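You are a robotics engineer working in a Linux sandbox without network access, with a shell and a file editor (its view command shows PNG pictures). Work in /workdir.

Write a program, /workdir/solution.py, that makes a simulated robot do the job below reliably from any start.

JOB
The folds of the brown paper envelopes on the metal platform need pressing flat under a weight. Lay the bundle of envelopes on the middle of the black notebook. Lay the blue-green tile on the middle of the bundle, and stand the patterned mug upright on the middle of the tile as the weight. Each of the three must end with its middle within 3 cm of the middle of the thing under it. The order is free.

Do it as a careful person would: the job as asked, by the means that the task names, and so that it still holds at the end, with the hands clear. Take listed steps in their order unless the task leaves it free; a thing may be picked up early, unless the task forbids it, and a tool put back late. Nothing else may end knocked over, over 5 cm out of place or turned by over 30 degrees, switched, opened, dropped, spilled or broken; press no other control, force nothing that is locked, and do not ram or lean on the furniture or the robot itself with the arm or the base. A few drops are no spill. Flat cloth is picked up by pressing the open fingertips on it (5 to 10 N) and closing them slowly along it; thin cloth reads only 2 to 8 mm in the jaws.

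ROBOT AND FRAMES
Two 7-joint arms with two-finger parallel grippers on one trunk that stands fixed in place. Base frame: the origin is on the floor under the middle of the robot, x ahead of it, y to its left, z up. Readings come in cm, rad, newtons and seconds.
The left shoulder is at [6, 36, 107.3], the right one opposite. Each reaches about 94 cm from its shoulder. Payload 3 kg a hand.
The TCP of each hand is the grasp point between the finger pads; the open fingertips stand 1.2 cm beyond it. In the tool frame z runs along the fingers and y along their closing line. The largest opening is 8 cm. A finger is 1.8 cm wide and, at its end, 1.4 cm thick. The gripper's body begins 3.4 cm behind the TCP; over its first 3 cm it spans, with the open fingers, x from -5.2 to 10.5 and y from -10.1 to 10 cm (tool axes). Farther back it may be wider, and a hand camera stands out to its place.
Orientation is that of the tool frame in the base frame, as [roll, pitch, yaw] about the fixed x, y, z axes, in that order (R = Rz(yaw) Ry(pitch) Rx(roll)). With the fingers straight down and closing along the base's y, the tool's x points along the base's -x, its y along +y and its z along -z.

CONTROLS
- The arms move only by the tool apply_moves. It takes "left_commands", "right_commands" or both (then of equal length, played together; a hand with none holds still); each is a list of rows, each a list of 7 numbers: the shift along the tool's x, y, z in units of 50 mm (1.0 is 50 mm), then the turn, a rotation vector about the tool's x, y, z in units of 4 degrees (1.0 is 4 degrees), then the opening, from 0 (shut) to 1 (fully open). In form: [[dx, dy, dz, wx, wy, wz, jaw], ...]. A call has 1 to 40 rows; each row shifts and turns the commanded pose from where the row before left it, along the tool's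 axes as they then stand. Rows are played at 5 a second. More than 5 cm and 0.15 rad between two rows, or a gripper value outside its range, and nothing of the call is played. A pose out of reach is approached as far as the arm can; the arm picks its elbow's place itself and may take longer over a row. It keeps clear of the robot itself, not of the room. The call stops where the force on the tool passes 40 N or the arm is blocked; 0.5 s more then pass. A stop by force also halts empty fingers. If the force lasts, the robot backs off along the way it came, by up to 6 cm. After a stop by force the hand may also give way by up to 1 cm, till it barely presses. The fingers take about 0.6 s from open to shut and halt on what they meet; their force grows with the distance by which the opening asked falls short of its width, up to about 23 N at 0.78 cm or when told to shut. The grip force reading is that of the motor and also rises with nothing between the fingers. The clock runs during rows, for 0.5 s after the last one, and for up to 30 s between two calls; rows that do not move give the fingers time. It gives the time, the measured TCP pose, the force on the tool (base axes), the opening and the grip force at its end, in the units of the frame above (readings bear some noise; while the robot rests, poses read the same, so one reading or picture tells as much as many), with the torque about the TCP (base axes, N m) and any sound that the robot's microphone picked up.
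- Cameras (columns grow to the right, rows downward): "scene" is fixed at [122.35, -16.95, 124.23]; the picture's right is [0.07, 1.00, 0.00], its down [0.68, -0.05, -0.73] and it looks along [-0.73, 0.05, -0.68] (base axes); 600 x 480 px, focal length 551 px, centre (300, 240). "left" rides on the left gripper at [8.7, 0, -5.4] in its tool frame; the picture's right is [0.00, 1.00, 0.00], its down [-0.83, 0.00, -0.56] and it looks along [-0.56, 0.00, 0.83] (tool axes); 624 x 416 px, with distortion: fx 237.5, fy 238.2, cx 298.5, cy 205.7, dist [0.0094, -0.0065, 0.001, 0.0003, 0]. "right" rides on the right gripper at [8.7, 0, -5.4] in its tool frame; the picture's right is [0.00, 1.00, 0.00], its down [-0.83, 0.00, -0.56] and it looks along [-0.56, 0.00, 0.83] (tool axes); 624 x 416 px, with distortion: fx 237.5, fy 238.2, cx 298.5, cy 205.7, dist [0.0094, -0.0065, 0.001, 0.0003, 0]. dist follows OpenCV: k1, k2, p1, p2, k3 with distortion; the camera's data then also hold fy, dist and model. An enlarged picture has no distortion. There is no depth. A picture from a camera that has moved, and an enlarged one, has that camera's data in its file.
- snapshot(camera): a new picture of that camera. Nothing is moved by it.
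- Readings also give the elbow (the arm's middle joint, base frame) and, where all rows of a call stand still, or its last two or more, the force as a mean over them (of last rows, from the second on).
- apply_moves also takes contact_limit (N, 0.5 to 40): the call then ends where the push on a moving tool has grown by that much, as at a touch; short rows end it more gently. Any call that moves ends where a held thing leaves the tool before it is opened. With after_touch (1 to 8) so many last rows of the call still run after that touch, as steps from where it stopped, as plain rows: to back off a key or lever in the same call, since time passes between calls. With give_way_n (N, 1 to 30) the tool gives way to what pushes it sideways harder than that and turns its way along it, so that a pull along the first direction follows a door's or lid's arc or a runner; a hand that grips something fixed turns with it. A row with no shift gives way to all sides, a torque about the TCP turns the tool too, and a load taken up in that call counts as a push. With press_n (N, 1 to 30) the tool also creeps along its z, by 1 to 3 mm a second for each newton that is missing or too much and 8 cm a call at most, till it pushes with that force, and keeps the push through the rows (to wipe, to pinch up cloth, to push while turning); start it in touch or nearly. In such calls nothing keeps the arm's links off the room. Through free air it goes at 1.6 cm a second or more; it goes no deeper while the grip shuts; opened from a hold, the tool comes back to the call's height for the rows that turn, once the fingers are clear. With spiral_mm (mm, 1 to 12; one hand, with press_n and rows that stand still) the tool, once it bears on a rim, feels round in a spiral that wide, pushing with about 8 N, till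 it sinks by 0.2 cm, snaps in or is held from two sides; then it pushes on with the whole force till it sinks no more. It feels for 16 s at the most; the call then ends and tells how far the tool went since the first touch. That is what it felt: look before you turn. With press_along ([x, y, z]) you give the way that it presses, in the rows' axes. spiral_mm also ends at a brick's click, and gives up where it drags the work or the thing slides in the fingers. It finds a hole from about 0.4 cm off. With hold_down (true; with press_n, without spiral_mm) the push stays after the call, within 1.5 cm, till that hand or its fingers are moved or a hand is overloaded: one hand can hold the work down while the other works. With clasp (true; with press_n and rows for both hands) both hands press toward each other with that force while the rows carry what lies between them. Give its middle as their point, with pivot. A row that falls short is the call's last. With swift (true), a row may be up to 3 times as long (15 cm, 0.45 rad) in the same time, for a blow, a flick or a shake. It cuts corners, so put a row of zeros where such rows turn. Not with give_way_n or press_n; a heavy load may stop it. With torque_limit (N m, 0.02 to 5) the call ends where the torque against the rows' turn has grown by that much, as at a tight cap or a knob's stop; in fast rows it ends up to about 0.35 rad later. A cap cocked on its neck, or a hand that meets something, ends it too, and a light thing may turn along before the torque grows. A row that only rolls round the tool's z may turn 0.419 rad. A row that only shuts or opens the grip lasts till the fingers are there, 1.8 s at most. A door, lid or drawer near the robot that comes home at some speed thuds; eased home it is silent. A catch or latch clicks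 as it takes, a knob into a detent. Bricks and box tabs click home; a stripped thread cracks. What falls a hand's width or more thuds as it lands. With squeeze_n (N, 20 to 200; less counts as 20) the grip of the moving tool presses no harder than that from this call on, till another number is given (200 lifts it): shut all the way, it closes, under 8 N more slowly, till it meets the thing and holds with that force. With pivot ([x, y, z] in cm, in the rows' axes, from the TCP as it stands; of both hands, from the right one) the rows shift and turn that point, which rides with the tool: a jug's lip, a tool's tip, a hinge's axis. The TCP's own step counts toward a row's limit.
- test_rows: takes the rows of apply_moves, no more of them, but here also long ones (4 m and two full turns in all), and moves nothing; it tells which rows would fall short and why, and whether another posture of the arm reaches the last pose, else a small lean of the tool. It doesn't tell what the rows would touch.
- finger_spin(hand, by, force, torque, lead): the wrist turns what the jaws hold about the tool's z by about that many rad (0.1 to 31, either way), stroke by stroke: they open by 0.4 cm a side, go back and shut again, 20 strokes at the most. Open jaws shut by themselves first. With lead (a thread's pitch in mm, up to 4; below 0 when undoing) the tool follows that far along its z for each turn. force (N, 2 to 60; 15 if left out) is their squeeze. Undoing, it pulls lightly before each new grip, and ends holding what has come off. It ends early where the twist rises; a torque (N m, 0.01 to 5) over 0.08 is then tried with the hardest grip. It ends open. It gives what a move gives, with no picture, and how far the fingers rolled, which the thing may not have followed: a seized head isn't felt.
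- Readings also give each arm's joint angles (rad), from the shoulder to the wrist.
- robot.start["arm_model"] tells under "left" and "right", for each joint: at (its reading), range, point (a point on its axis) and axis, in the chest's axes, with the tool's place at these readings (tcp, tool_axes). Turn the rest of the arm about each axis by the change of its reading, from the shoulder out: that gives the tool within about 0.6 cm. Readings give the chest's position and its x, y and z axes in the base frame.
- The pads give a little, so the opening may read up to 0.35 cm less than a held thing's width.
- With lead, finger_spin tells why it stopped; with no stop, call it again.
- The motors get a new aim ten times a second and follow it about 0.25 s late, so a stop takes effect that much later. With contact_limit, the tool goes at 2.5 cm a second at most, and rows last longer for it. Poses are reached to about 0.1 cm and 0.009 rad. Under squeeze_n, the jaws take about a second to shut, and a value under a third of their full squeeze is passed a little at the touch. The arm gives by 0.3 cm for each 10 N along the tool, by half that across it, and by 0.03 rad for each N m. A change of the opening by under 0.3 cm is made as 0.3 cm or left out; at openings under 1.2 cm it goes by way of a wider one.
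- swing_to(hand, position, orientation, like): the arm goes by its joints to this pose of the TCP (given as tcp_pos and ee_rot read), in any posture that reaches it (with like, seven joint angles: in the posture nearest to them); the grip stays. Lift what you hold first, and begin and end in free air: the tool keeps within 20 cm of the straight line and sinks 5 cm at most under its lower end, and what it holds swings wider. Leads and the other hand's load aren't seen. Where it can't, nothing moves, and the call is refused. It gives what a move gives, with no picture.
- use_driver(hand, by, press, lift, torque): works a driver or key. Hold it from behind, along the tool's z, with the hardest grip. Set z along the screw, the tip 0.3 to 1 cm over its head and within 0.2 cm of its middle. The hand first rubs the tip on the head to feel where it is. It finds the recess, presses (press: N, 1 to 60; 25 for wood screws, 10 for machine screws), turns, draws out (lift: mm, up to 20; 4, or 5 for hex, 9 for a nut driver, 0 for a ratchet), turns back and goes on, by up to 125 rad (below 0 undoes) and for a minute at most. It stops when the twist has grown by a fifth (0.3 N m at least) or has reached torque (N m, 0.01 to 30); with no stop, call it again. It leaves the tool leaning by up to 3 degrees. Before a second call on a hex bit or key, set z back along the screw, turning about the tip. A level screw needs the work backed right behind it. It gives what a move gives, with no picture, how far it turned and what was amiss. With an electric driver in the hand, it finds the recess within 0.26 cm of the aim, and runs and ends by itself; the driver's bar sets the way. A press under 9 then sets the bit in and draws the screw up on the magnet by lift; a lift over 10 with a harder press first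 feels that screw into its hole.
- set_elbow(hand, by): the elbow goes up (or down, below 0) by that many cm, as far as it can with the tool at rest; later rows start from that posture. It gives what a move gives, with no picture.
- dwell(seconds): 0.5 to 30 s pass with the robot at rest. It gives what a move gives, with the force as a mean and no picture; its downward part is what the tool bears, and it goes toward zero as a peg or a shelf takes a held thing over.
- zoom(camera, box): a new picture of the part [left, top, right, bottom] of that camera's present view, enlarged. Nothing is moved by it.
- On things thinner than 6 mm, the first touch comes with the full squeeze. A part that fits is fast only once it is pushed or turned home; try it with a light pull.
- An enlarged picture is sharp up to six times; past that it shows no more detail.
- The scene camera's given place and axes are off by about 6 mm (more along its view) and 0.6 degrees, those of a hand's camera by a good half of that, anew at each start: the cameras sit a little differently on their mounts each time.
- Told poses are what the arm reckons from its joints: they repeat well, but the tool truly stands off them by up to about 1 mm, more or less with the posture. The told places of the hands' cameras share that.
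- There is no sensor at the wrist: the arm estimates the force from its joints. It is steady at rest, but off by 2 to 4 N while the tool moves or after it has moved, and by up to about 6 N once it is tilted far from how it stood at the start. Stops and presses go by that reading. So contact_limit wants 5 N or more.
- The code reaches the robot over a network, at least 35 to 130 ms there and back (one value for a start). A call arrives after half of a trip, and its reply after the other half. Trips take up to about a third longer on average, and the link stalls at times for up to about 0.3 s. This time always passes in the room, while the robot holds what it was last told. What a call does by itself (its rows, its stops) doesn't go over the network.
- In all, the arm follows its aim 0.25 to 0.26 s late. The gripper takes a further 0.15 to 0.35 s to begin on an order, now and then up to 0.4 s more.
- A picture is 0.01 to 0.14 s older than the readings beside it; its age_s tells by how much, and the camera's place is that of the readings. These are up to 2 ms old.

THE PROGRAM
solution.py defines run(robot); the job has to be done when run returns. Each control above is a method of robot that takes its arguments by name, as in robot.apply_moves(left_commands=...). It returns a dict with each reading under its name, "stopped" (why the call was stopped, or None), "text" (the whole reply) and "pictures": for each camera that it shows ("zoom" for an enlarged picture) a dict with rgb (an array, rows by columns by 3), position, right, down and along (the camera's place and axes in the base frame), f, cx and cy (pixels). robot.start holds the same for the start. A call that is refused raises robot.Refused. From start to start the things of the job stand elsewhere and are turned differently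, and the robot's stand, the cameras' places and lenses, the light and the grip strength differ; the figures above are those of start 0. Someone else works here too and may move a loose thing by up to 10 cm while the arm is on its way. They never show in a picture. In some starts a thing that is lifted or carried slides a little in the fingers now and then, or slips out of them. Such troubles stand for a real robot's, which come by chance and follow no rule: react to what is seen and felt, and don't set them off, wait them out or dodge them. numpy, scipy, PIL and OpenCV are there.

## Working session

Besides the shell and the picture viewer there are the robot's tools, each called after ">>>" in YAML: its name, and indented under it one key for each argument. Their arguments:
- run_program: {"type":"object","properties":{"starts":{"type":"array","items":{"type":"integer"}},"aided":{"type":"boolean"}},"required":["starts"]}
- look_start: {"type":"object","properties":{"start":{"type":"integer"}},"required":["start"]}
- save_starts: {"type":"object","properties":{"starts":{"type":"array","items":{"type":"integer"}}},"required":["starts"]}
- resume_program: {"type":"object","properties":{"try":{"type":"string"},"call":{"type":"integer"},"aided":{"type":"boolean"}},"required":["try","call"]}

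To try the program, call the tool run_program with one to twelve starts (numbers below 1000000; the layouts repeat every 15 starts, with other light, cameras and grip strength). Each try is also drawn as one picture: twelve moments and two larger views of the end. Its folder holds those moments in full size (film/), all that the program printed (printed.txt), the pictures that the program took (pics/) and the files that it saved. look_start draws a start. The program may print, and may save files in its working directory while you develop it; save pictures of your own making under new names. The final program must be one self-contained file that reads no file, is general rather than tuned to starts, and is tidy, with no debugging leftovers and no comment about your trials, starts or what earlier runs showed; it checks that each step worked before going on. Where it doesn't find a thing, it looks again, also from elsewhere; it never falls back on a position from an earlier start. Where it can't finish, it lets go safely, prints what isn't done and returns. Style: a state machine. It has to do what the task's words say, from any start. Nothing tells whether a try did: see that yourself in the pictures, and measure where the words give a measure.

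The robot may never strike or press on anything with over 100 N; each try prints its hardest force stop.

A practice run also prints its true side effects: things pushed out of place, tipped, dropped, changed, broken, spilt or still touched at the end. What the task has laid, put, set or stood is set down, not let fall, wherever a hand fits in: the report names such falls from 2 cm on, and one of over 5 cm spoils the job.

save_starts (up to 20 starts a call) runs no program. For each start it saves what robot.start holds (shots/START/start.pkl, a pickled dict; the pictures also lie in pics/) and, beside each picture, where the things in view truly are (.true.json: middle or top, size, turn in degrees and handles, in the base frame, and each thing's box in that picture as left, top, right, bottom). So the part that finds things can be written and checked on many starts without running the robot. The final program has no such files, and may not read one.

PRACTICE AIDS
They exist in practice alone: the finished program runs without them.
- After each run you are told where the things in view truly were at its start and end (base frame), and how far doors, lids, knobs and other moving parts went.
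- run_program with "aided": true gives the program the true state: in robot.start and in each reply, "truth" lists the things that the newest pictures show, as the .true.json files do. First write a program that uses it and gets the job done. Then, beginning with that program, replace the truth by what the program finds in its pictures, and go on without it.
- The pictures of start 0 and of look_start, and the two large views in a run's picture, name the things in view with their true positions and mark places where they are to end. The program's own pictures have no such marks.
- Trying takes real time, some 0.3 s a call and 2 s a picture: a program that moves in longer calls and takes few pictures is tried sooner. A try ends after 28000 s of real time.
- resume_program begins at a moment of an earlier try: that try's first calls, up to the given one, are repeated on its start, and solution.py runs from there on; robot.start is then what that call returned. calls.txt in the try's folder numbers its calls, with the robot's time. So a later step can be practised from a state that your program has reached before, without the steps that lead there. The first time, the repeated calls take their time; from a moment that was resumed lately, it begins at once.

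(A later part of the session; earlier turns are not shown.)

```bash
cd /workdir/dev; cat b_eyes.py
```

```text
# ---------------------------------------------------------------- seeing

MOVED = 1.8  # a thing that is seen farther than this from its last place has been moved
NEAR_SLACK, FAR_SLACK = 2.5, 5.0  # how far a flat thing's colour can mislead from low down, and from afar
TIPPINGS = ((0, 0), (0, 1.2), (0, -1.2), (1.2, 0), (-1.2, 0))
RIM_RADIUS = 4.05
BEARINGS = np.radians(np.arange(0, 360, 5))
BALL = np.vstack([circle(np.cos(a), np.sin(a), 12) for a in np.radians([-90, -60, -30, 0, 30, 60, 90])])
HANDLE_LINE = np.array([[4.6, 0, 8.6], [6.6, 0, 8.6], [7.5, 0, 7.8], [7.65, 0, 6.0], [7.55, 0, 3.8], [6.7, 0, 2.9],
                        [4.6, 0, 2.1]])
HANDLE_PIECES = np.array([(HANDLE_LINE[i:i + 2, None] + 0.52 * BALL).reshape(-1, 3) for i in range(len(HANDLE_LINE) - 1)])
MUG_BODY = np.vstack([circle(MUG_RADIUS - 0.5, 0.0), circle(MUG_RADIUS, SIZE[MUG][2])])
MUG_WALL = np.array([circle(np.interp(z, (0, SIZE[MUG][2]), (MUG_FOOT_RADIUS + 0.2, MUG_RADIUS)), z, 180)
                     for z in np.arange(2.0, SIZE[MUG][2] + 0.6, 0.08)])
WRIST = lattice(np.linspace(-7, 7, 4), np.linspace(-7, 7, 4), (-10, -17, -24, -31))
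PAD_BACK, PAD_END, BLUR = -0.53, 1.03, 0.07
COLOURED = {NOTEBOOK: (0.8, 1.2), BUNDLE: (0.2, 1.2), TILE: (0.8, 0.8)}  # the heights between which a thing shows its colour


class View:
    """A picture of a hand's camera, and where the points of the base frame lie in it."""

    def __init__(self, picture, offset=0.0):
        self.picture = picture
        self.position = picture["position"] + offset
        self.axes = np.array([picture["right"], picture["down"], picture["along"]])
        self.colour = np.log(cv2.GaussianBlur(picture["rgb"].astype(np.float32), (0, 0), 0.7) + 4)
        self.free = np.ones(self.colour.shape[:2], np.float32)  # 0 where something is in the way
        self.likeness = {}

    def pixels(self, points):
        own = (points - self.position) @ self.axes.T
        x, y = np.moveaxis(own[..., :2] / np.maximum(own[..., 2:], 0.01), -1, 0)
        k1, k2, p1, p2, k3 = self.picture["dist"]
        square = np.minimum(x * x + y * y, 4.0)
        gain = 1 + square * (k1 + square * (k2 + square * k3))
        x, y = x * gain + 2 * p1 * x * y + p2 * (square + 2 * x * x), y * gain + 2 * p2 * x * y + p1 * (square + 2 * y * y)
        return np.stack([self.picture["cx"] + self.picture["f"] * x, self.picture["cy"] + self.picture["fy"] * y], -1) - 0.5

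    def sample(self, image, points):
        """The image's values at a 2-D array of points, and which of them are in plain sight."""
        pixels = self.pixels(points).clip(-9, 9999).astype(np.float32)
        return (cv2.remap(image, pixels, None, cv2.INTER_LINEAR, borderMode=cv2.BORDER_REPLICATE),
                cv2.remap(self.free, pixels, None, cv2.INTER_LINEAR) > 0.99)

    def distance(self, points):
        return np.linalg.norm(points - self.position, axis=-1)

    def steep(self, points):
        """Which points are seen from high enough to tell where on a level surface they lie."""
        return self.position[2] - points[..., 2] > 0.33 * self.distance(points)

    def hide(self, points, margin):
        """Leave out what lies behind the hull of these points, and a margin in pixels round it."""
        points = points[(points - self.position) @ self.axes[2] > 1.0]
        if len(points):
            hull = cv2.convexHull(self.pixels(points).round().astype(np.int32))
            cv2.fillConvexPoly(self.free, hull, 0)
            cv2.polylines(self.free, [hull], True, 0, 2 * margin)

    def platform_colour(self, platform):
        colours, seen = self.sample(self.colour, plane(platform, *SIZE[PLATFORM][:2], 0.5))
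        colours = colours[seen]
        return np.median(colours[colours[:, 1] >= np.percentile(colours[:, 1], 70)], 0)

    def rate_colours(self, reference):
        """Rate each pixel from -1 to 1 for each flat thing, by its colour beside that of the platform."""
        red, green, blue = np.moveaxis(self.colour - reference, -1, 0)
        greenness = (green - red - 0.2) / 0.2
        ratings = {TILE: greenness, BUNDLE: (red - blue + 0.2 * np.maximum(green, -0.4) - 0.14) / 0.13,
                   NOTEBOOK: np.minimum((blue - red - 0.22 * green - 0.24) / 0.14, -1.5 * greenness)}
        self.likeness = {name: rating.clip(-1, 1) for name, rating in ratings.items()}


def plane(frame, length, width, cell):
    """A grid of points round a frame's origin; its columns run along x and its rows along y."""
    xs, ys = (cell * np.arange(-int(side / 2 / cell), int(side / 2 / cell) + 1) for side in (length, width))
    return carry_points(frame, np.stack(np.broadcast_arrays(xs[None], ys[:, None], 0.0), -1))


def unit(vectors):
    return vectors / np.linalg.norm(vectors, axis=-1, keepdims=True)


def along_line(line, spacing):
    """Points spread along a line of straight pieces, and the line's direction at each."""
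    points, directions = [], []
    for start, end in zip(line, line[1:]):
        count = int(np.linalg.norm(end - start) / spacing) + 1
        points.append(start + np.outer((np.arange(count) + 0.5) / count, end - start))
        directions.append(np.tile(unit(end - start), (count, 1)))
    return np.vstack(points), np.vstack(directions)


def grain(image, floor):
    """Each pixel's edge as a complex number: twice the gradient's angle, and a strength that nears 1 over `floor`."""
    gradient = np.atleast_3d(cv2.Sobel(image, -1, 1, 0) + 1j * cv2.Sobel(image, -1, 0, 1)) / 8
    return (gradient ** 2).sum(-1) / ((np.abs(gradient) ** 2).sum(-1) + floor ** 2)


def correlate(image, kernel):
    return cv2.filter2D(image.astype(np.float32), -1, kernel.astype(np.float32), borderType=cv2.BORDER_CONSTANT)


def rectangle_kernel(name, turn, cell):
    length, width, _ = SIZE[name]
    points = plane(pose(yaw=-turn), *[np.hypot(length, width) + cell] * 2, cell)
    return np.clip(0.5 - box_distance(points, length / 2, width / 2) / cell, 0, 1) * cell ** 2


def peak(scores, grid):
    index = np.unravel_index(scores.argmax(), scores.shape)
    return scores[index], grid[index]


def find_edges(view, image, points, directions, reach):
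    """Where the image drops on the way out across an outline that runs counter-clockwise as it is seen.

    Returns the points that have a clear edge within reach, the ways out, the offsets along them and weights.
    """
    outward = unit(np.cross(directions, view.position - points))
    offsets = np.linspace(-1.25 * reach, 1.25 * reach, 61)
    profiles, seen = view.sample(image, points[:, None] + offsets[:, None] * outward[:, None])
    step = np.r_[np.ones(6), 0, -np.ones(6)] / 6
    drops = ndimage.correlate1d(profiles, step, mode="nearest") * ndimage.minimum_filter1d(seen, 13, mode="constant")
    # Of several drops, the outline's is the one with the most of the thing before it and the least after it.
    filled = np.cumsum(profiles * seen, 1) / 12
    best = (drops + np.where(drops > 0, filled - filled.max(1, keepdims=True), -np.inf)).argmax(1)
    clear = drops[np.arange(len(best)), best] > 0.6
    return points[clear], outward[clear], offsets[best[clear]], (20 / view.distance(points[clear])) ** 4


def fit_edges(edges, middle, stiffness, tolerance):
    """The shift, and the turn about the upright through `middle`, that take an outline onto its edges."""
    points, outward, offsets, weights = (np.concatenate(part) for part in zip(*edges))
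    rows = np.column_stack([outward, np.cross(points - middle, outward)[:, 2]])
    motion, trust = np.zeros(4), weights
    for _ in range(6):
        motion = np.linalg.solve(rows.T * trust @ rows + np.diag(stiffness), rows.T * trust @ offsets)
        trust = weights / (1 + ((rows @ motion - offsets) / tolerance) ** 2)
    return motion[:3], motion[3]


def mount_offset(tool, pictures, openings):
    """How far a hand's camera sits off its told place, in the tool's axes.

    What differs between two pictures with different openings are the fingers, whose places are known.
    """
    first, second = (View(picture) for picture in pictures)
    change = first.colour - second.colour
    fingers = np.minimum(np.linalg.norm(change - np.median(change, (0, 1)), axis=-1) / 0.3 - 1, 1).astype(np.float32)
    outlines = []
    for opening, side in itertools.product(openings, (1, -1)):
        front, inner = FINGER_HALF_WIDTH, opening / 2 - BLUR
        line = np.array([[front, inner + 1.0, PAD_END], [front, inner, PAD_END], [-front, inner, PAD_END],
                         [-front, inner, PAD_BACK], [-front, inner + 0.6, PAD_BACK]]) * [1, side, 1]
        outlines.append(along_line(carry_points(tool, line[::side]), 0.1))
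    points, directions = (np.vstack(part) for part in zip(*outlines))
    offset = np.zeros(3)
    for reach in (0.9, 0.5, 0.3, 0.2):
        edges = find_edges(View(pictures[0], offset), fingers, points, directions, reach)
        offset -= fit_edges([edges], tool[:3, 3], (1, 1, 1, 1e9), reach / 5)[0]
    return offset @ tool[:3, :3]


def level_of_best_match(views, frame):
    """The height at which the two cameras' pictures agree over the largest area."""
    greys = [cv2.GaussianBlur(view.colour[..., 1], (0, 0), 1.3) for view in views]
    grid = plane(frame, 90, 110, 0.5)

    def area(z):
        (first, seen_first), (second, seen_second) = (view.sample(grey, grid + z * UP) for view, grey in zip(views, greys))
        first, second = (image - cv2.GaussianBlur(image, (0, 0), 4) for image in (first, second))
        match = cv2.GaussianBlur(2 * first * second, (0, 0), 3) / cv2.GaussianBlur(first ** 2 + second ** 2 + 1e-3, (0, 0), 3)
        return np.sum(np.maximum(match - 0.5, 0) * seen_first * seen_second)

    return max(np.arange(35.0, 80.0, 0.5), key=area)


def search_platform(views):
    """The pose of the platform's top, known by the ribs along it, or None."""
    frame, cell = pose((55, 0, 0)), 0.25
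    grid = plane(shifted(frame, level_of_best_match(views, frame) * UP), 110, 130, cell)
    ribs = []
    for view in views:
        colours, seen = view.sample(view.colour, grid)
        ribs.append(ndimage.gaussian_filter(grain(colours, 0.04) * seen, 3)[::4, ::4])
    best = (0.0, None, None)
    for yaw in np.radians(np.arange(-180, 0, 1.5)):
        across = np.max([(-rib * np.exp(-2j * yaw)).real for rib in ribs], 0)
        score, middle = peak(correlate(np.maximum(across - 0.3, 0), rectangle_kernel(PLATFORM, yaw, 4 * cell)), grid[::4, ::4])
        if score > best[0]:
            best = (score, middle, yaw)
    DEBUG['platform'] = best[0]
    return pose(best[1], yaw=best[2]) if best[0] > 100 else None


def wall_marks(view, place):
    """The level edges on the side of the mug that faces the camera, unrolled and scaled to a length of one."""
    wall = carry_points(place, MUG_WALL)
    facing = np.sum(unit(MUG_WALL[..., :2]) * unit(local_points(place, view.position)[:2] - MUG_WALL[..., :2]), -1) > 0.45
    colours, seen = view.sample(view.colour, wall)
    marks = np.tanh(np.gradient(cv2.GaussianBlur(colours[..., 1], (0, 0), 1.5), axis=0) / 0.04) * seen * facing
    return marks / (np.linalg.norm(marks) + 1e-6)


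def mug_sag(view, place, marks):
    """How far the mug hangs below this place, by the marks that it showed when it was gripped."""
    sags = np.arange(-0.3, 3.0, 0.1)
    matches = np.array([np.sum(wall_marks(view, shifted(place, -sag * UP)) * marks) for sag in sags])
    DEBUG['sag'] = (sags[matches.argmax()], matches.max(), matches[np.abs(sags - sags[matches.argmax()]) > 0.45].max())
    return sags[matches.argmax()] if matches.max() > 0.25 else 0.0


class Eyes:
    """Finds the platform and the things on it with the hands' cameras."""

    def __init__(self, arms):
        self.arms = arms
        self.mount = {hand: np.zeros(3) for hand in HANDS}
        self.platform = None
        self.references = []  # the platform's colour in each camera
        self.things = {}
        self.weight_at = dict.fromkeys(STACK, (0, 0))  # which way each thing was seen to tip
        self.votes = {}  # for each place from which the mug was seen, the scores of its handle's bearings

    def calibrate(self):
        openings, pictures = [], []
        for opening in (1.5, JAW_MAX):
            self.arms.set_jaws(HANDS, opening)
            self.arms.hold_still(HANDS, 2)
            openings.append({hand: self.arms.width(hand) for hand in HANDS})
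            pictures.append({hand: self.arms.picture(hand) for hand in HANDS})
        for hand in HANDS:
            self.mount[hand] = mount_offset(self.arms.tool(hand), [each[hand] for each in pictures],
                                            [each[hand] for each in openings])

    def view(self, hand):
        """A new picture of a hand's camera, with both hands left out."""
        view = View(self.arms.picture(hand), self.arms.tool(hand)[:3, :3] @ self.mount[hand])
        for other in HANDS:
            parts = [finger_points(self.arms.width(other), side) for side in (1, -1)] + [GRIPPER_BODY]
            for part in parts + ([GRIPPER_CAMERA, WRIST] if other != hand else []):
                view.hide(carry_points(self.arms.tool(other), part), 5)
        return view

    def views(self):
        return [self.view(hand) for hand in HANDS]

    def find_platform(self):
        views = self.views()
        self.platform = search_platform(views)
        if self.platform is not None:
            self.references = [view.platform_colour(self.platform) for view in views]
        return self.platform is not None

    def look(self, closely=(), roughly=(), slack=0.0):
        """Measure some things closely and check that others have stayed. Returns the names of those seen.

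        They are taken from the top one down, as each may hide the next.
        """
        views, seen = self.views(), set()
        for view, reference in zip(views, self.references):
            view.rate_colours(reference)
        for name in reversed(STACK):
            if name in (*closely, *roughly):
                close = name in closely
                place = self.find_mug(views, close) if name == MUG else self.find_flat(name, views, close, slack)
                if place is not None:
                    self.things[name] = place
                    seen.add(name)
            for view in views:
                for part in self.solids(name):
                    view.hide(part, 1)
        for name in STACK:
            if name in seen:
                place = self.things[name]
                self.things[name] = self.resting(name, place[:3, 3], yaw_of(place), self.weight_at[name])
        return seen

    def expect(self, name, place):
        """Take note that the hands have brought a thing to a place."""
        self.things[name] = place
        if name == MUG:
            self.votes = {"hand": 2.0 * np.exp(-(wrap(BEARINGS - yaw_of(place)) / 0.25) ** 2)}

    def correct_level(self, rise):
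        self.platform = shifted(self.platform, rise * UP)
        self.things = {name: shifted(place, rise * UP) for name, place in self.things.items()}
        self.votes = {}

    def handle_known(self):
        votes = sum(self.votes.values())
        rivals = np.abs(wrap(BEARINGS - BEARINGS[votes.argmax()])) > 0.5
        return votes.max() - votes[rivals].max() > 1.3

    def resting(self, name, position, yaw, weight_at=(0, 0)):
        return at_rest(name, *position[:2], yaw, self.things, self.platform[2, 3], weight_at)

    def solids(self, name):
        if name not in self.things:
            return []
        if name == MUG:
            parts = [MUG_BODY, *HANDLE_PIECES]
        else:
            parts = [np.vstack([body_points(name), body_points(name) + SIZE[name][2] * UP])]
        return [carry_points(self.things[name], part) for part in parts]

    def search_grid(self, z, cell, margin):
        """A level grid over the platform and a margin round it, and each point's distance outside the platform."""
        length, width, _ = SIZE[PLATFORM]
        grid = plane(self.platform, length + 2 * margin, width + 2 * margin, cell)
        outside = box_distance(local_points(self.platform, grid), length / 2, width / 2)
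        return grid + (z - self.platform[2, 3]) * UP, outside

    def find_flat(self, name, views, closely, slack):
        z = self.things[name][2, 3] if name in self.things else self.platform[2, 3]
        for _ in range(2):
            place = self.search_flat(name, views, z + SIZE[name][2], slack if closely else FAR_SLACK)
            if place is None or abs(place[2, 3] - z) < 0.5:
                break
            z = place[2, 3]
        if place is None or (place is self.things.get(name) and not closely):
            return place
        fits, tilts = [], []
        for weight_at in TIPPINGS:
            start = self.resting(name, place[:3, 3], yaw_of(place), weight_at)
            if all(start[:3, 2] @ tilt < np.cos(0.05) for tilt in tilts):
                tilts.append(start[:3, 2])
                fits.append(self.fit_flat(name, start, views, weight_at))
        DEBUG['fits' + name] = [(round(f[0], 2), round(np.degrees(np.arccos(min(1, f[1][2, 2]))))) for f in fits]
        _, place, self.weight_at[name] = max(fits, key=lambda fit: fit[0])
        return place

    def fit_flat(self, name, place, views, weight_at):
        """Draw a flat thing's outline onto its edges. Returns how much of it fits, the pose and `weight_at`."""
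        for reach in (1.2, 0.7, 0.4):
            edges = self.flat_edges(name, place, views, reach)
            shift, turn = fit_edges(edges, place[:3, 3], (0.05, 0.05, 1e9, 2), reach / 4)
            place = self.resting(name, place[:3, 3] + shift, yaw_of(place) + turn, weight_at)
        fit = sum(np.sum(np.sqrt(weights) / (1 + (offsets / 0.15) ** 2))
                  for _, _, offsets, weights in self.flat_edges(name, place, views, 0.5))
        return fit, place, weight_at

    def search_flat(self, name, views, z, slack, cell=0.4):
        """The place at which a flat thing covers the most of its colour, or None if too little of that shows."""
        grid, outside = self.search_grid(z, cell, 9)
        evidence, seen = np.full(outside.shape, -1.0), np.zeros(outside.shape, bool)
        for view in views:
            likeness, shown = view.sample(view.likeness[name], grid)
            shown &= view.steep(grid)
            evidence, seen = np.where(shown, np.maximum(evidence, likeness), evidence), seen | shown
        evidence *= seen
        evidence = np.minimum(evidence, np.where(outside < 1, 1, 0.1))
        matches = [(*peak(correlate(evidence, rectangle_kernel(name, turn, cell)) * (outside < 0), grid), turn)
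                   for turn in np.radians(np.arange(0, 180, 5))]
        _, middle, turn = max(matches, key=lambda match: match[0])
        length, width, _ = SIZE[name]

        def cover(place):
            """The share of the thing's area that each cell of the grid has, if the thing lies there."""
            inside = np.clip(0.5 - box_distance(local_points(place, grid), length / 2, width / 2) / cell, 0, 1)
            return inside * cell ** 2 / (length * width)

        best, before = pose(middle, yaw=yaw_of(self.platform) + turn), self.things.get(name)
        new = cover(best)
        clear = np.sum(evidence * new) > max(0.1, 0.4 * np.sum(seen * new))
        if before is not None:
            # A thing that was moved shows where it was not before, and no longer where it was.
            old = cover(before)
            gained, left = np.sum(evidence * np.maximum(new - old, 0)), np.sum(evidence * np.maximum(old - new, 0))
            DEBUG[name] = np.array([np.sum(evidence * new), np.sum(seen * new), np.sum(evidence * old), np.sum(seen * old), gained, left, apart(best, before)])
            if not clear or gained - max(left, 5 * left) < 0.05 or apart(best, before) < slack:
                return before if np.sum(evidence * old) > max(0.03, 0.2 * np.sum(seen * old)) else None
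            best = best @ pose(yaw=np.pi * (best[:3, 0] @ before[:3, 0] < 0))
        return self.resting(name, middle, yaw_of(best)) if clear else None

    @staticmethod
    def flat_edges(name, place, views, reach):
        low, high = COLOURED[name]
        top = carry_points(place, corners(name, high, 0.1))
        points, directions = along_line(np.vstack([top, top[0]]), 0.4)
        edges = []
        for view in views:
            side_shows = np.sum(np.cross(directions, place[:3, 2]) * (view.position - points), 1) > 0
            outline = points - np.outer(side_shows, (high - low) * place[:3, 2])
            found, outward, offsets, weights = find_edges(view, view.likeness[name], outline, directions, reach)
            edges.append((found, outward, offsets, weights * view.steep(found)))
        return edges

    def find_mug(self, views, closely):
        """The mug's pose from the nearest view that shows its rim, or None."""
        before, found = self.things.get(MUG), []
        for view in views:
            _, middle = max((self.search_rim(view, self.platform[2, 3] + rise) for rise in (0, 1.2, 2.4, 3.5)),
                            key=lambda match: match[0])
            score, middle = self.search_rim(view, self.resting(MUG, middle, 0.0)[2, 3])
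            place, distance = self.resting(MUG, middle, 0.0), view.distance(middle)
            stayed = before is not None and apart(before, place) < max(MOVED, 0.05 * distance)
            DEBUG.setdefault('rim', []).append((score, middle, distance))
            if score > (0.45 if stayed else 0.6) and distance < 55:
                found.append((distance, view, place, stayed))
        if not found:
            return None
        _, _, nearest, stayed = min(found, key=lambda match: match[0])
        if stayed and not closely:
            return before
        if not stayed:
            self.votes = {}
        for _, view, place, _ in found:
            if apart(place, nearest) < MOVED:
                self.votes[tuple((view.position / 8).round())] = self.handle_scores(view, place)
        DEBUG['handle'] = sum(self.votes.values())
        return nearest @ pose(yaw=BEARINGS[sum(self.votes.values()).argmax()])

    @staticmethod
    def edges_without_ribs(view, grid, cell):
        """The edges on a grid whose rows run along the platform, less those that run on along a row."""
        colours, seen = view.sample(view.colour, grid)
        edges, seen = grain(colours, 0.025), ndimage.binary_erosion(seen)
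        ribs = ndimage.median_filter(np.minimum(edges.real, 0), (1, int(12 / cell)))
        return (edges - ribs) * seen, seen

    def search_rim(self, view, foot_z, cell=0.2):
        """How well a ring of edges fits the rim of a mug that stands at this height, and where."""
        grid, outside = self.search_grid(foot_z + SIZE[MUG][2], cell, 5)
        colours, seen = view.sample(view.colour, grid)
        edges = grain(colours, 0.025) * ndimage.binary_erosion(seen)
        spots = plane(np.eye(4), 2 * MUG_RADIUS + 1, 2 * MUG_RADIUS + 1, cell)
        ring = np.clip(2 - np.abs(np.hypot(spots[..., 0], spots[..., 1]) - RIM_RADIUS) / cell, 0, 1)
        angle = 2 * np.arctan2(spots[..., 1], spots[..., 0])
        scores = correlate(edges.real, ring * np.cos(angle)) + correlate(edges.imag, ring * np.sin(angle))
        return peak(scores / ring.sum() * (outside < 0), grid)

    def handle_scores(self, view, place, cell=0.15):
        """For each bearing, how well the edges in the picture follow the outline of a handle that points that way."""
        frame = pose(carry_points(place, (0, 0, HANDLE_LINE[0, 2])), yaw=yaw_of(self.platform))
        grid, eye = plane(frame, 30, 30, cell), local_points(frame, view.position)
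        edges, seen = self.edges_without_ribs(view, grid, cell)

        def silhouette(parts):
            mask = np.zeros(seen.shape, np.float32)
            for part in parts:
                own = local_points(frame, part)
                cells = (eye + (own - eye) * eye[2] / (eye[2] - own[:, 2:]))[:, :2] / cell + len(mask) // 2
                cv2.fillConvexPoly(mask, cv2.convexHull(cells.round().astype(np.int32)), 1)
            return mask

        seen &= ndimage.maximum_filter(silhouette([carry_points(place, MUG_BODY)]), 5) == 0
        scores = []
        for bearing in BEARINGS:
            mask = silhouette(carry_points(place @ pose(yaw=bearing), HANDLE_PIECES))
            outline = grain(cv2.GaussianBlur(mask, (0, 0), 0.7), 0.3) * seen
            length = np.abs(outline).sum() * cell
            scores.append(((edges * outline.conj()).real.sum() * cell - 0.1 * length) / np.sqrt(length + 4))
        return np.array(scores)


DEBUG = {}
```

```bash
cd /workdir/dev; cat c_arms.py d_plan.py
```

```text
# ---------------------------------------------------------------- arms

ROW_SHIFT, ROW_TURN, MAX_ROWS = 5.0, np.radians(4), 40
FAST, CAREFUL, CREEP = 3.0, 0.5, 0.15  # cm a row
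TOUCH_FORCE = 7.0
POSTURE = [0.0, 0.3, 0.0, 2.3, 0.0, 0.6, 0.0]  # elbow up, upper arm and forearm untwisted
MOST_TWIST = {2: 1.2, 4: 1.8}  # of these two joints


class Arms:
    """Moves the hands to poses and keeps the newest readings."""

    def __init__(self, robot):
        self.robot = robot
        self.readings = robot.start
        self.opening = {hand: min(self.width(hand), JAW_MAX) for hand in HANDS}

    def tool(self, hand):
        return pose(self.readings[hand + "_tcp_pos"], *self.readings[hand + "_ee_rot"])

    def width(self, hand):
        return self.readings[hand + "_gripper_width"]

    def force(self, hand):
        return np.array(self.readings[hand + "_ft_force"])

    def picture(self, camera):
        return self.robot.snapshot(camera=camera)["pictures"][camera]

    def follow(self, paths, **options):
        """Play each hand's list of poses, from the first on. True if nothing stopped it."""
        rows = {hand: [[*(local_points(a, b[:3, 3]) / ROW_SHIFT).tolist(),
                        *(turn_between(a, b) / ROW_TURN).tolist(), self.opening[hand] / JAW_MAX]
                       for a, b in zip(path, path[1:])] for hand, path in paths.items()}
        for first in range(0, max(map(len, rows.values())), MAX_ROWS):
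            commands = {hand + "_commands": rows[hand][first:first + MAX_ROWS] for hand in rows}
            self.readings = self.robot.apply_moves(**commands, **options)
            if self.readings["stopped"]:
                return False
        return True

    def go(self, targets, step=FAST, **options):
        """Move hands straight to poses, turning the way their wrists allow. True if they got there."""
        def coordinates(hand, tool):
            roll, pitch, yaw = Rotation.from_matrix(tool[:3, :3]).as_euler("xyz")
            easy = easy_heading(hand, tool[:3, 3])
            return np.array([*tool[:3, 3], roll % (2 * np.pi), pitch, easy + wrap(yaw - easy)])

        ends = {hand: (coordinates(hand, self.tool(hand)), coordinates(hand, target))
                for hand, target in targets.items()}
        count = max(int(max(np.linalg.norm((b - a)[:3]) / step, np.abs(b - a)[3:].sum() / 0.13)) + 1
                    for a, b in ends.values())
        paths = {hand: [pose(c[:3], *c[3:]) for c in np.linspace(a, b, count + 1)]
                 for hand, (a, b) in ends.items()}
        return self.follow(paths, **options) and self.shortfall(targets) < 0.7

    def travel(self, targets):
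        """Go to poses high in free air. An arm that has twisted itself up swings back into its usual posture."""
        arrived = self.go(targets)
        twisted = [hand for hand in targets if any(abs(self.readings[hand + "_joint angles"][joint]) > most
                                                   for joint, most in MOST_TWIST.items())]
        if not twisted or self.readings["stopped"]:
            return arrived
        for hand in twisted:
            self.readings = self.robot.swing_to(
                hand=hand, position=targets[hand][:3, 3].tolist(), like=POSTURE,
                orientation=Rotation.from_matrix(targets[hand][:3, :3]).as_euler("xyz").tolist())
        return self.go(targets)

    def shortfall(self, targets):
        return max(np.linalg.norm(self.tool(hand)[:3, 3] - target[:3, 3])
                   + 5 * max(np.linalg.norm(turn_between(self.tool(hand), target)) - 0.03, 0)
                   for hand, target in targets.items())

    def shift(self, hands, shift, step=FAST, **options):
        return self.go({hand: shifted(self.tool(hand), shift) for hand in hands}, step, **options)

    def hold_still(self, hands, rows, **options):
        return self.follow({hand: [self.tool(hand)] * (rows + 1) for hand in hands}, **options)

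    def set_jaws(self, hands, opening):
        self.opening.update({hand: opening for hand in hands})
        self.hold_still(hands, 5)

    def lower(self, targets, beyond=0.0):
        """Creep down to the targets, and at most `beyond` them, until a touch.

        A touch well above them counts only if it repeats. Returns the hands' height over the targets.
        """
        def height():
            return min(self.tool(hand)[2, 3] - target[2, 3] for hand, target in targets.items())

        for _ in range(3):
            before = height()
            self.go({hand: shifted(target, -beyond * UP) for hand, target in targets.items()},
                    CREEP, contact_limit=TOUCH_FORCE)
            if not self.readings["stopped"] or height() < 0.35 or height() > before - 0.15:
                break
        return height()

    def pivot(self):
        """The point between the hands, as apply_moves takes it."""
        return (local_points(self.tool("right"), self.tool("left")[:3, 3]) / 2).tolist()

    def squeeze(self):
        """The force with which the hands press toward each other."""
        line = self.tool("left")[:3, 3] - self.tool("right")[:3, 3]
        return (self.force("left") - self.force("right")) @ line / np.linalg.norm(line) / 2

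    def span(self):
        return np.linalg.norm(self.tool("left")[:3, 3] - self.tool("right")[:3, 3])

    def move_load(self, hands, start, end, step, **options):
        """Take what the hands hold from one of its poses to another. True if nothing stopped it."""
        count = int(max(np.linalg.norm(end[:3, 3] - start[:3, 3]) / step,
                        np.linalg.norm(turn_between(start, end)) / (0.06 * step))) + 1
        middle = np.mean([self.tool(hand)[:3, 3] for hand in hands], 0)
        paths = {}
        for hand in hands:
            tool = self.tool(hand)
            grip = np.linalg.inv(start) @ shifted(tool, middle - tool[:3, 3])
            paths[hand] = [blend(start, end, share) @ grip for share in np.linspace(0, 1, count + 1)]
        if len(hands) == 2:
            options["pivot"] = self.pivot()
        return self.follow(paths, **options)


# ---------------------------------------------------------------- planning

CORNER_OPENING, CORNER_GAP = 3.0, 0.7
MUG_OPENING, MUG_GRIP_DEPTH, MUG_LEAN = 3.2, 2.3, np.radians(6.5)
TIP_CLEARANCE = 0.12
CARRY_CLEARANCE = {BUNDLE: 0.9, TILE: 0.9, MUG: 1.4}
LEAST_ROOM, LEAST_REACH = 0.25, 1.5


@dataclass(eq=False)
class Grip:
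    """How a thing is held: tool poses in the thing's frame, when holding and when open round it."""
    holding: dict
    around: dict
    opening: float
    cost: float


@dataclass
class Plan:
    """One thing to be carried, or slid along the platform, from its place to a goal."""
    name: str
    grip: Grip
    start: np.ndarray
    goal: np.ndarray
    carry_z: float = 0.0
    score: float = 0.0
    hands: tuple = field(init=False)

    def __post_init__(self):
        self.hands = tuple(self.grip.holding)

    def raised(self, place):
        return pose((*place[:2, 3], self.carry_z), yaw=yaw_of(place))


def tips_at(point, heading, lean, tool_x=0.0):
    """Tool pose with the fingertips' line at `tool_x` over a point and their lowest edge at its height."""
    tool = tool_down((0, 0, 0), heading, lean)
    tool[:3, 3] = point - tool[:3, :3] @ [tool_x, 0, TIP]
    tool[2, 3] = point[2] + TIP * np.cos(lean) + FINGER_HALF_WIDTH * abs(np.sin(lean))
    return tool


def bundle_grips():
    """Each hand straddles one of two opposite corners, so that the pads bear on the sides."""
    for corner, lean in itertools.product(corners(BUNDLE, TIP_CLEARANCE), np.radians([8, 16])):
        holding, around = {}, {}
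        for hand in HANDS:
            apex = corner * [SIDE[hand], SIDE[hand], 1]
            outward = np.sign(apex) * [1, 1, 0] / np.sqrt(2)
            heading = np.arctan2(outward[1], outward[0])
            holding[hand] = tips_at(apex - outward * CORNER_OPENING / 2, heading, lean, -FINGER_HALF_WIDTH)
            around[hand] = shifted(holding[hand], outward * CORNER_GAP * np.sqrt(2))
        yield Grip(holding, around, CORNER_OPENING, 2 * lean)


def tile_grips():
    """Across the width; a shallow grip serves where the tile leans on something."""
    for hand, offset, rise, heading, lean in itertools.product(
            HANDS, (0, -2, 2, -3.5, 3.5), (0, 0.25), (0, np.pi), np.radians([0, 10, 20, -10])):
        tool = {hand: tips_at(np.array([offset, 0, TIP_CLEARANCE + rise]), heading, lean)}
        yield Grip(tool, tool, JAW_MAX, 0.4 * abs(offset) + 15 * rise + 2 * abs(lean) + 0.5 * (lean < 0))


def mug_grips():
    """One finger inside the rim and one outside; the lean makes the mug hang upright."""
    for hand, bearing, way in itertools.product(HANDS, np.radians(np.arange(70, 291, 22)), (1, -1)):
        wall = pose(yaw=bearing) @ pose((MUG_RADIUS - 0.3, 0, SIZE[MUG][2]), pitch=MUG_LEAN)
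        tool = {hand: wall @ tool_down((0, 0, -MUG_GRIP_DEPTH), way * np.pi / 2)}
        yield Grip(tool, tool, MUG_OPENING, 0.3 * abs(bearing - np.pi))


def sliding_grips(name, place):
    """Upright fingertips on top of a flat thing, round its middle or near one of its edges."""
    length, width, height = SIZE[name]
    spots = [(0, 0)] + [(x * (length / 2 - 3.0), y * (width / 2 - 1.3)) for x, y in lattice((-1, 0, 1), (-1, 1), [0])[:, :2]]
    for hand, spot, quarter, lean in itertools.product(HANDS, spots, range(4), np.radians([0, 15])):
        middle = spot == (0, 0)
        if place[2, 2] > 0.999 if middle else quarter % 2:
            tool = tips_at(carry_points(place, (*spot, height)), yaw_of(place) + quarter * np.pi / 2, lean)
            tools = {hand: np.linalg.inv(place) @ tool}
            yield Grip(tools, tools, width / 2 if middle else 1.5, 2 * lean + 2 * (not middle) + 0.1 * abs(spot[0]))


GRIPS = {BUNDLE: list(bundle_grips()), TILE: list(tile_grips()), MUG: list(mug_grips())}


def room_for_fingers(tool, things):
    """How far a shut hand is from the things, whichever way the mug's handle points."""
    points = carry_points(tool, hand_points(0.0))
    return min(clearance(points, things), np.hypot(*(points - things[MUG][:3, 3])[:, :2].T).min() - HANDLE_REACH)


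def bare_spot(platform, things):
    """A hand, and a pose in which its shut fingers touch the platform well clear of the things."""
    options = []
    for hand, spot in itertools.product(HANDS, lattice(np.arange(-27, 28, 3), (-8, -4, 0, 4, 8), [0])):
        point = carry_points(platform, spot)
        tool = tips_at(point, easy_heading(hand, point), 0.0)
        score = min(room_for_fingers(tool, things), 6.0) + min(reach_margin(hand, tool), 8.0)
        options.append((score + 0.02 * SIDE[hand] * point[1], hand, tool))
    return max(options, key=lambda option: option[0])[1:]


class Planner:
    """Chooses grips and goals that the arms reach and that keep clear of the other things."""

    def __init__(self, platform, things, name):
        self.platform, self.name, self.place = platform, name, things[name]
        self.others = {other: place for other, place in things.items() if other != name}
        self.body = body_points(name)

    def resting(self, x, y, yaw):
        return at_rest(self.name, x, y, yaw, self.others, self.platform[2, 3])

    def ease(self, grip, places):
        """How well the hands fit round the thing at these places; -inf if they do not."""
        points = hand_points(grip.opening)
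        room = reach = np.inf
        for place in places:
            tools = {hand: place @ tool for hand, tool in grip.around.items()}
            if len(tools) == 2 and tools["left"][1, 3] - tools["right"][1, 3] < 9:
                return -np.inf
            for hand, tool in tools.items():
                reach = min(reach, reach_margin(hand, tool))
                spots = carry_points(tool, points)
                room = min(room, clearance(spots, self.others) if spots[:, 2].min() > self.platform[2, 3] - 0.05 else 0.0)
            if room < LEAST_ROOM or reach < LEAST_REACH:
                return -np.inf
        return 1.5 * min(room, 2.0) + 0.5 * min(reach, 5.0) + 0.03 * min(reach, 20.0) - grip.cost

    def best_ease(self, place):
        return max(self.ease(grip, [place]) for grip in GRIPS[self.name])

    def goals_on(self, base):
        """Poses on the middle of the thing below, each with the cost of lying that way."""
        x, y = base[:2, 3]
        for turn in np.radians(np.arange(-180, 180, 10)):
            yaw = yaw_of(base) + turn
            if self.name == MUG:
                # Both the cup's axis and the middle of cup and handle end near the tile's middle.
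                yield self.resting(x - 0.8 * np.cos(yaw), y - 0.8 * np.sin(yaw), yaw), 0.3 * abs(np.sin(turn))
            else:
                yield self.resting(x, y, yaw), (1.5 * abs(np.sin(turn)) if self.name == TILE else 0.0)

    def goals_aside(self):
        """Free poses on the bare platform, the roomiest first."""
        spots = []
        for spot, turn in itertools.product(lattice(np.arange(-28, 29, 4), (-6, -3, 0, 3, 6), [0]), (0, 0.6, -0.6)):
            goal = pose(carry_points(self.platform, spot), yaw=yaw_of(self.place) + turn)
            room = min(clearance(carry_points(goal, self.body), self.others), clearance(goal[None, :3, 3], self.others))
            if room > 1.0:
                spots.append((goal, 0.03 * apart(goal, self.place) - 0.4 * min(room, 12.0)))
        return sorted(spots, key=lambda spot: spot[1])[:25]

    def carry(self, goals, grips=None):
        """The best way to carry the thing to one of the goals, or None."""
        grips = [grip for grip in grips or GRIPS[self.name] if self.ease(grip, [self.place]) > -np.inf]
        flats = [carry_points(place, corners(other, SIZE[other][2]))[:, 2].max()
                 for other, place in self.others.items() if other != MUG]
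        carry_z = max(self.place[2, 3], *flats) + CARRY_CLEARANCE[self.name]
        best = None
        for goal, cost in goals:
            turn = abs(wrap(yaw_of(goal) - yaw_of(self.place)))
            if turn > np.radians(100):
                continue
            ends = [pose((*place[:2, 3], carry_z), yaw=yaw_of(place)) for place in (self.place, goal)]
            way = [blend(*ends, share) for share in np.linspace(0, 1, 7)]
            room = min(clearance(carry_points(place, self.body), self.others) for place in way[1:])
            if room < LEAST_ROOM:
                continue
            for grip in grips:
                score = self.ease(grip, [goal, self.place, *way[1:]]) + min(room, 2.0) - cost - 0.4 * turn
                if score > (best.score if best else -np.inf):
                    best = Plan(self.name, grip, self.place, goal, carry_z, score)
        return best

    def room_on_platform(self, points):
        """Least level distance of points from the other things, however high the points are."""
        return clearance(points * [1, 1, 0] + self.platform[2, 3] * UP, self.others)

    def slide(self):
        """The best short slide along the platform after which the thing can be gripped, or None.

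        The fingers press only over the bare platform, or they would drag along what lies under the thing.
        """
        def room_at(place):
            return self.room_on_platform(carry_points(place, self.body))

        pressings = []
        for grip in sliding_grips(self.name, self.place):
            tips = carry_points(self.place @ next(iter(grip.around.values())), lattice([0], (-1, 1), [0]) * grip.opening / 2 + TIP * UP)
            if self.room_on_platform(tips) > 1.5 and self.ease(grip, [self.place]) > -np.inf:
                pressings.append((grip, tips[:, 2].mean() - self.platform[2, 3]))
        options = []
        for length, direction, turn in itertools.product((2, 3.5, 5, 7, 10, 14), np.radians(np.arange(0, 360, 30)),
                                                         np.radians([0, 15, -15])):
            step = length * np.array([np.cos(direction), np.sin(direction), 0])
            goal = shifted(self.place, step) @ pose(yaw=turn)
            spot = local_points(self.platform, goal[:3, 3])
            if box_distance(spot, *np.array(SIZE[PLATFORM][:2]) / 2) > -6.0 or room_at(goal) < 0.5:
                continue
            way = [room_at(blend(self.place, goal, share)) for share in (0.15, 0.3, 0.5, 0.75)]
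            if min(way) >= min(room_at(self.place), 0.5) - 0.05:
                ease = self.best_ease(self.resting(*goal[:2, 3], yaw_of(goal)))
                options.append((ease - 0.2 * length - 2 * abs(turn) - 0.05 * abs(spot[1]), step, turn))
        for score, step, turn in sorted(options, key=lambda option: -option[0])[:10]:
            goal = shifted(self.place, step)
            goal[:3, :3] = pose(yaw=turn)[:3, :3] @ goal[:3, :3]
            way = [blend(self.place, goal, share) for share in (0, 0.5, 1)]
            ease, grip = max(((self.ease(grip, way) - 4 * height, grip) for grip, height in pressings),
                             key=lambda option: option[0], default=(-np.inf, None))
            if score + ease > -np.inf:
                return Plan(self.name, grip, self.place, goal)
        return None
```

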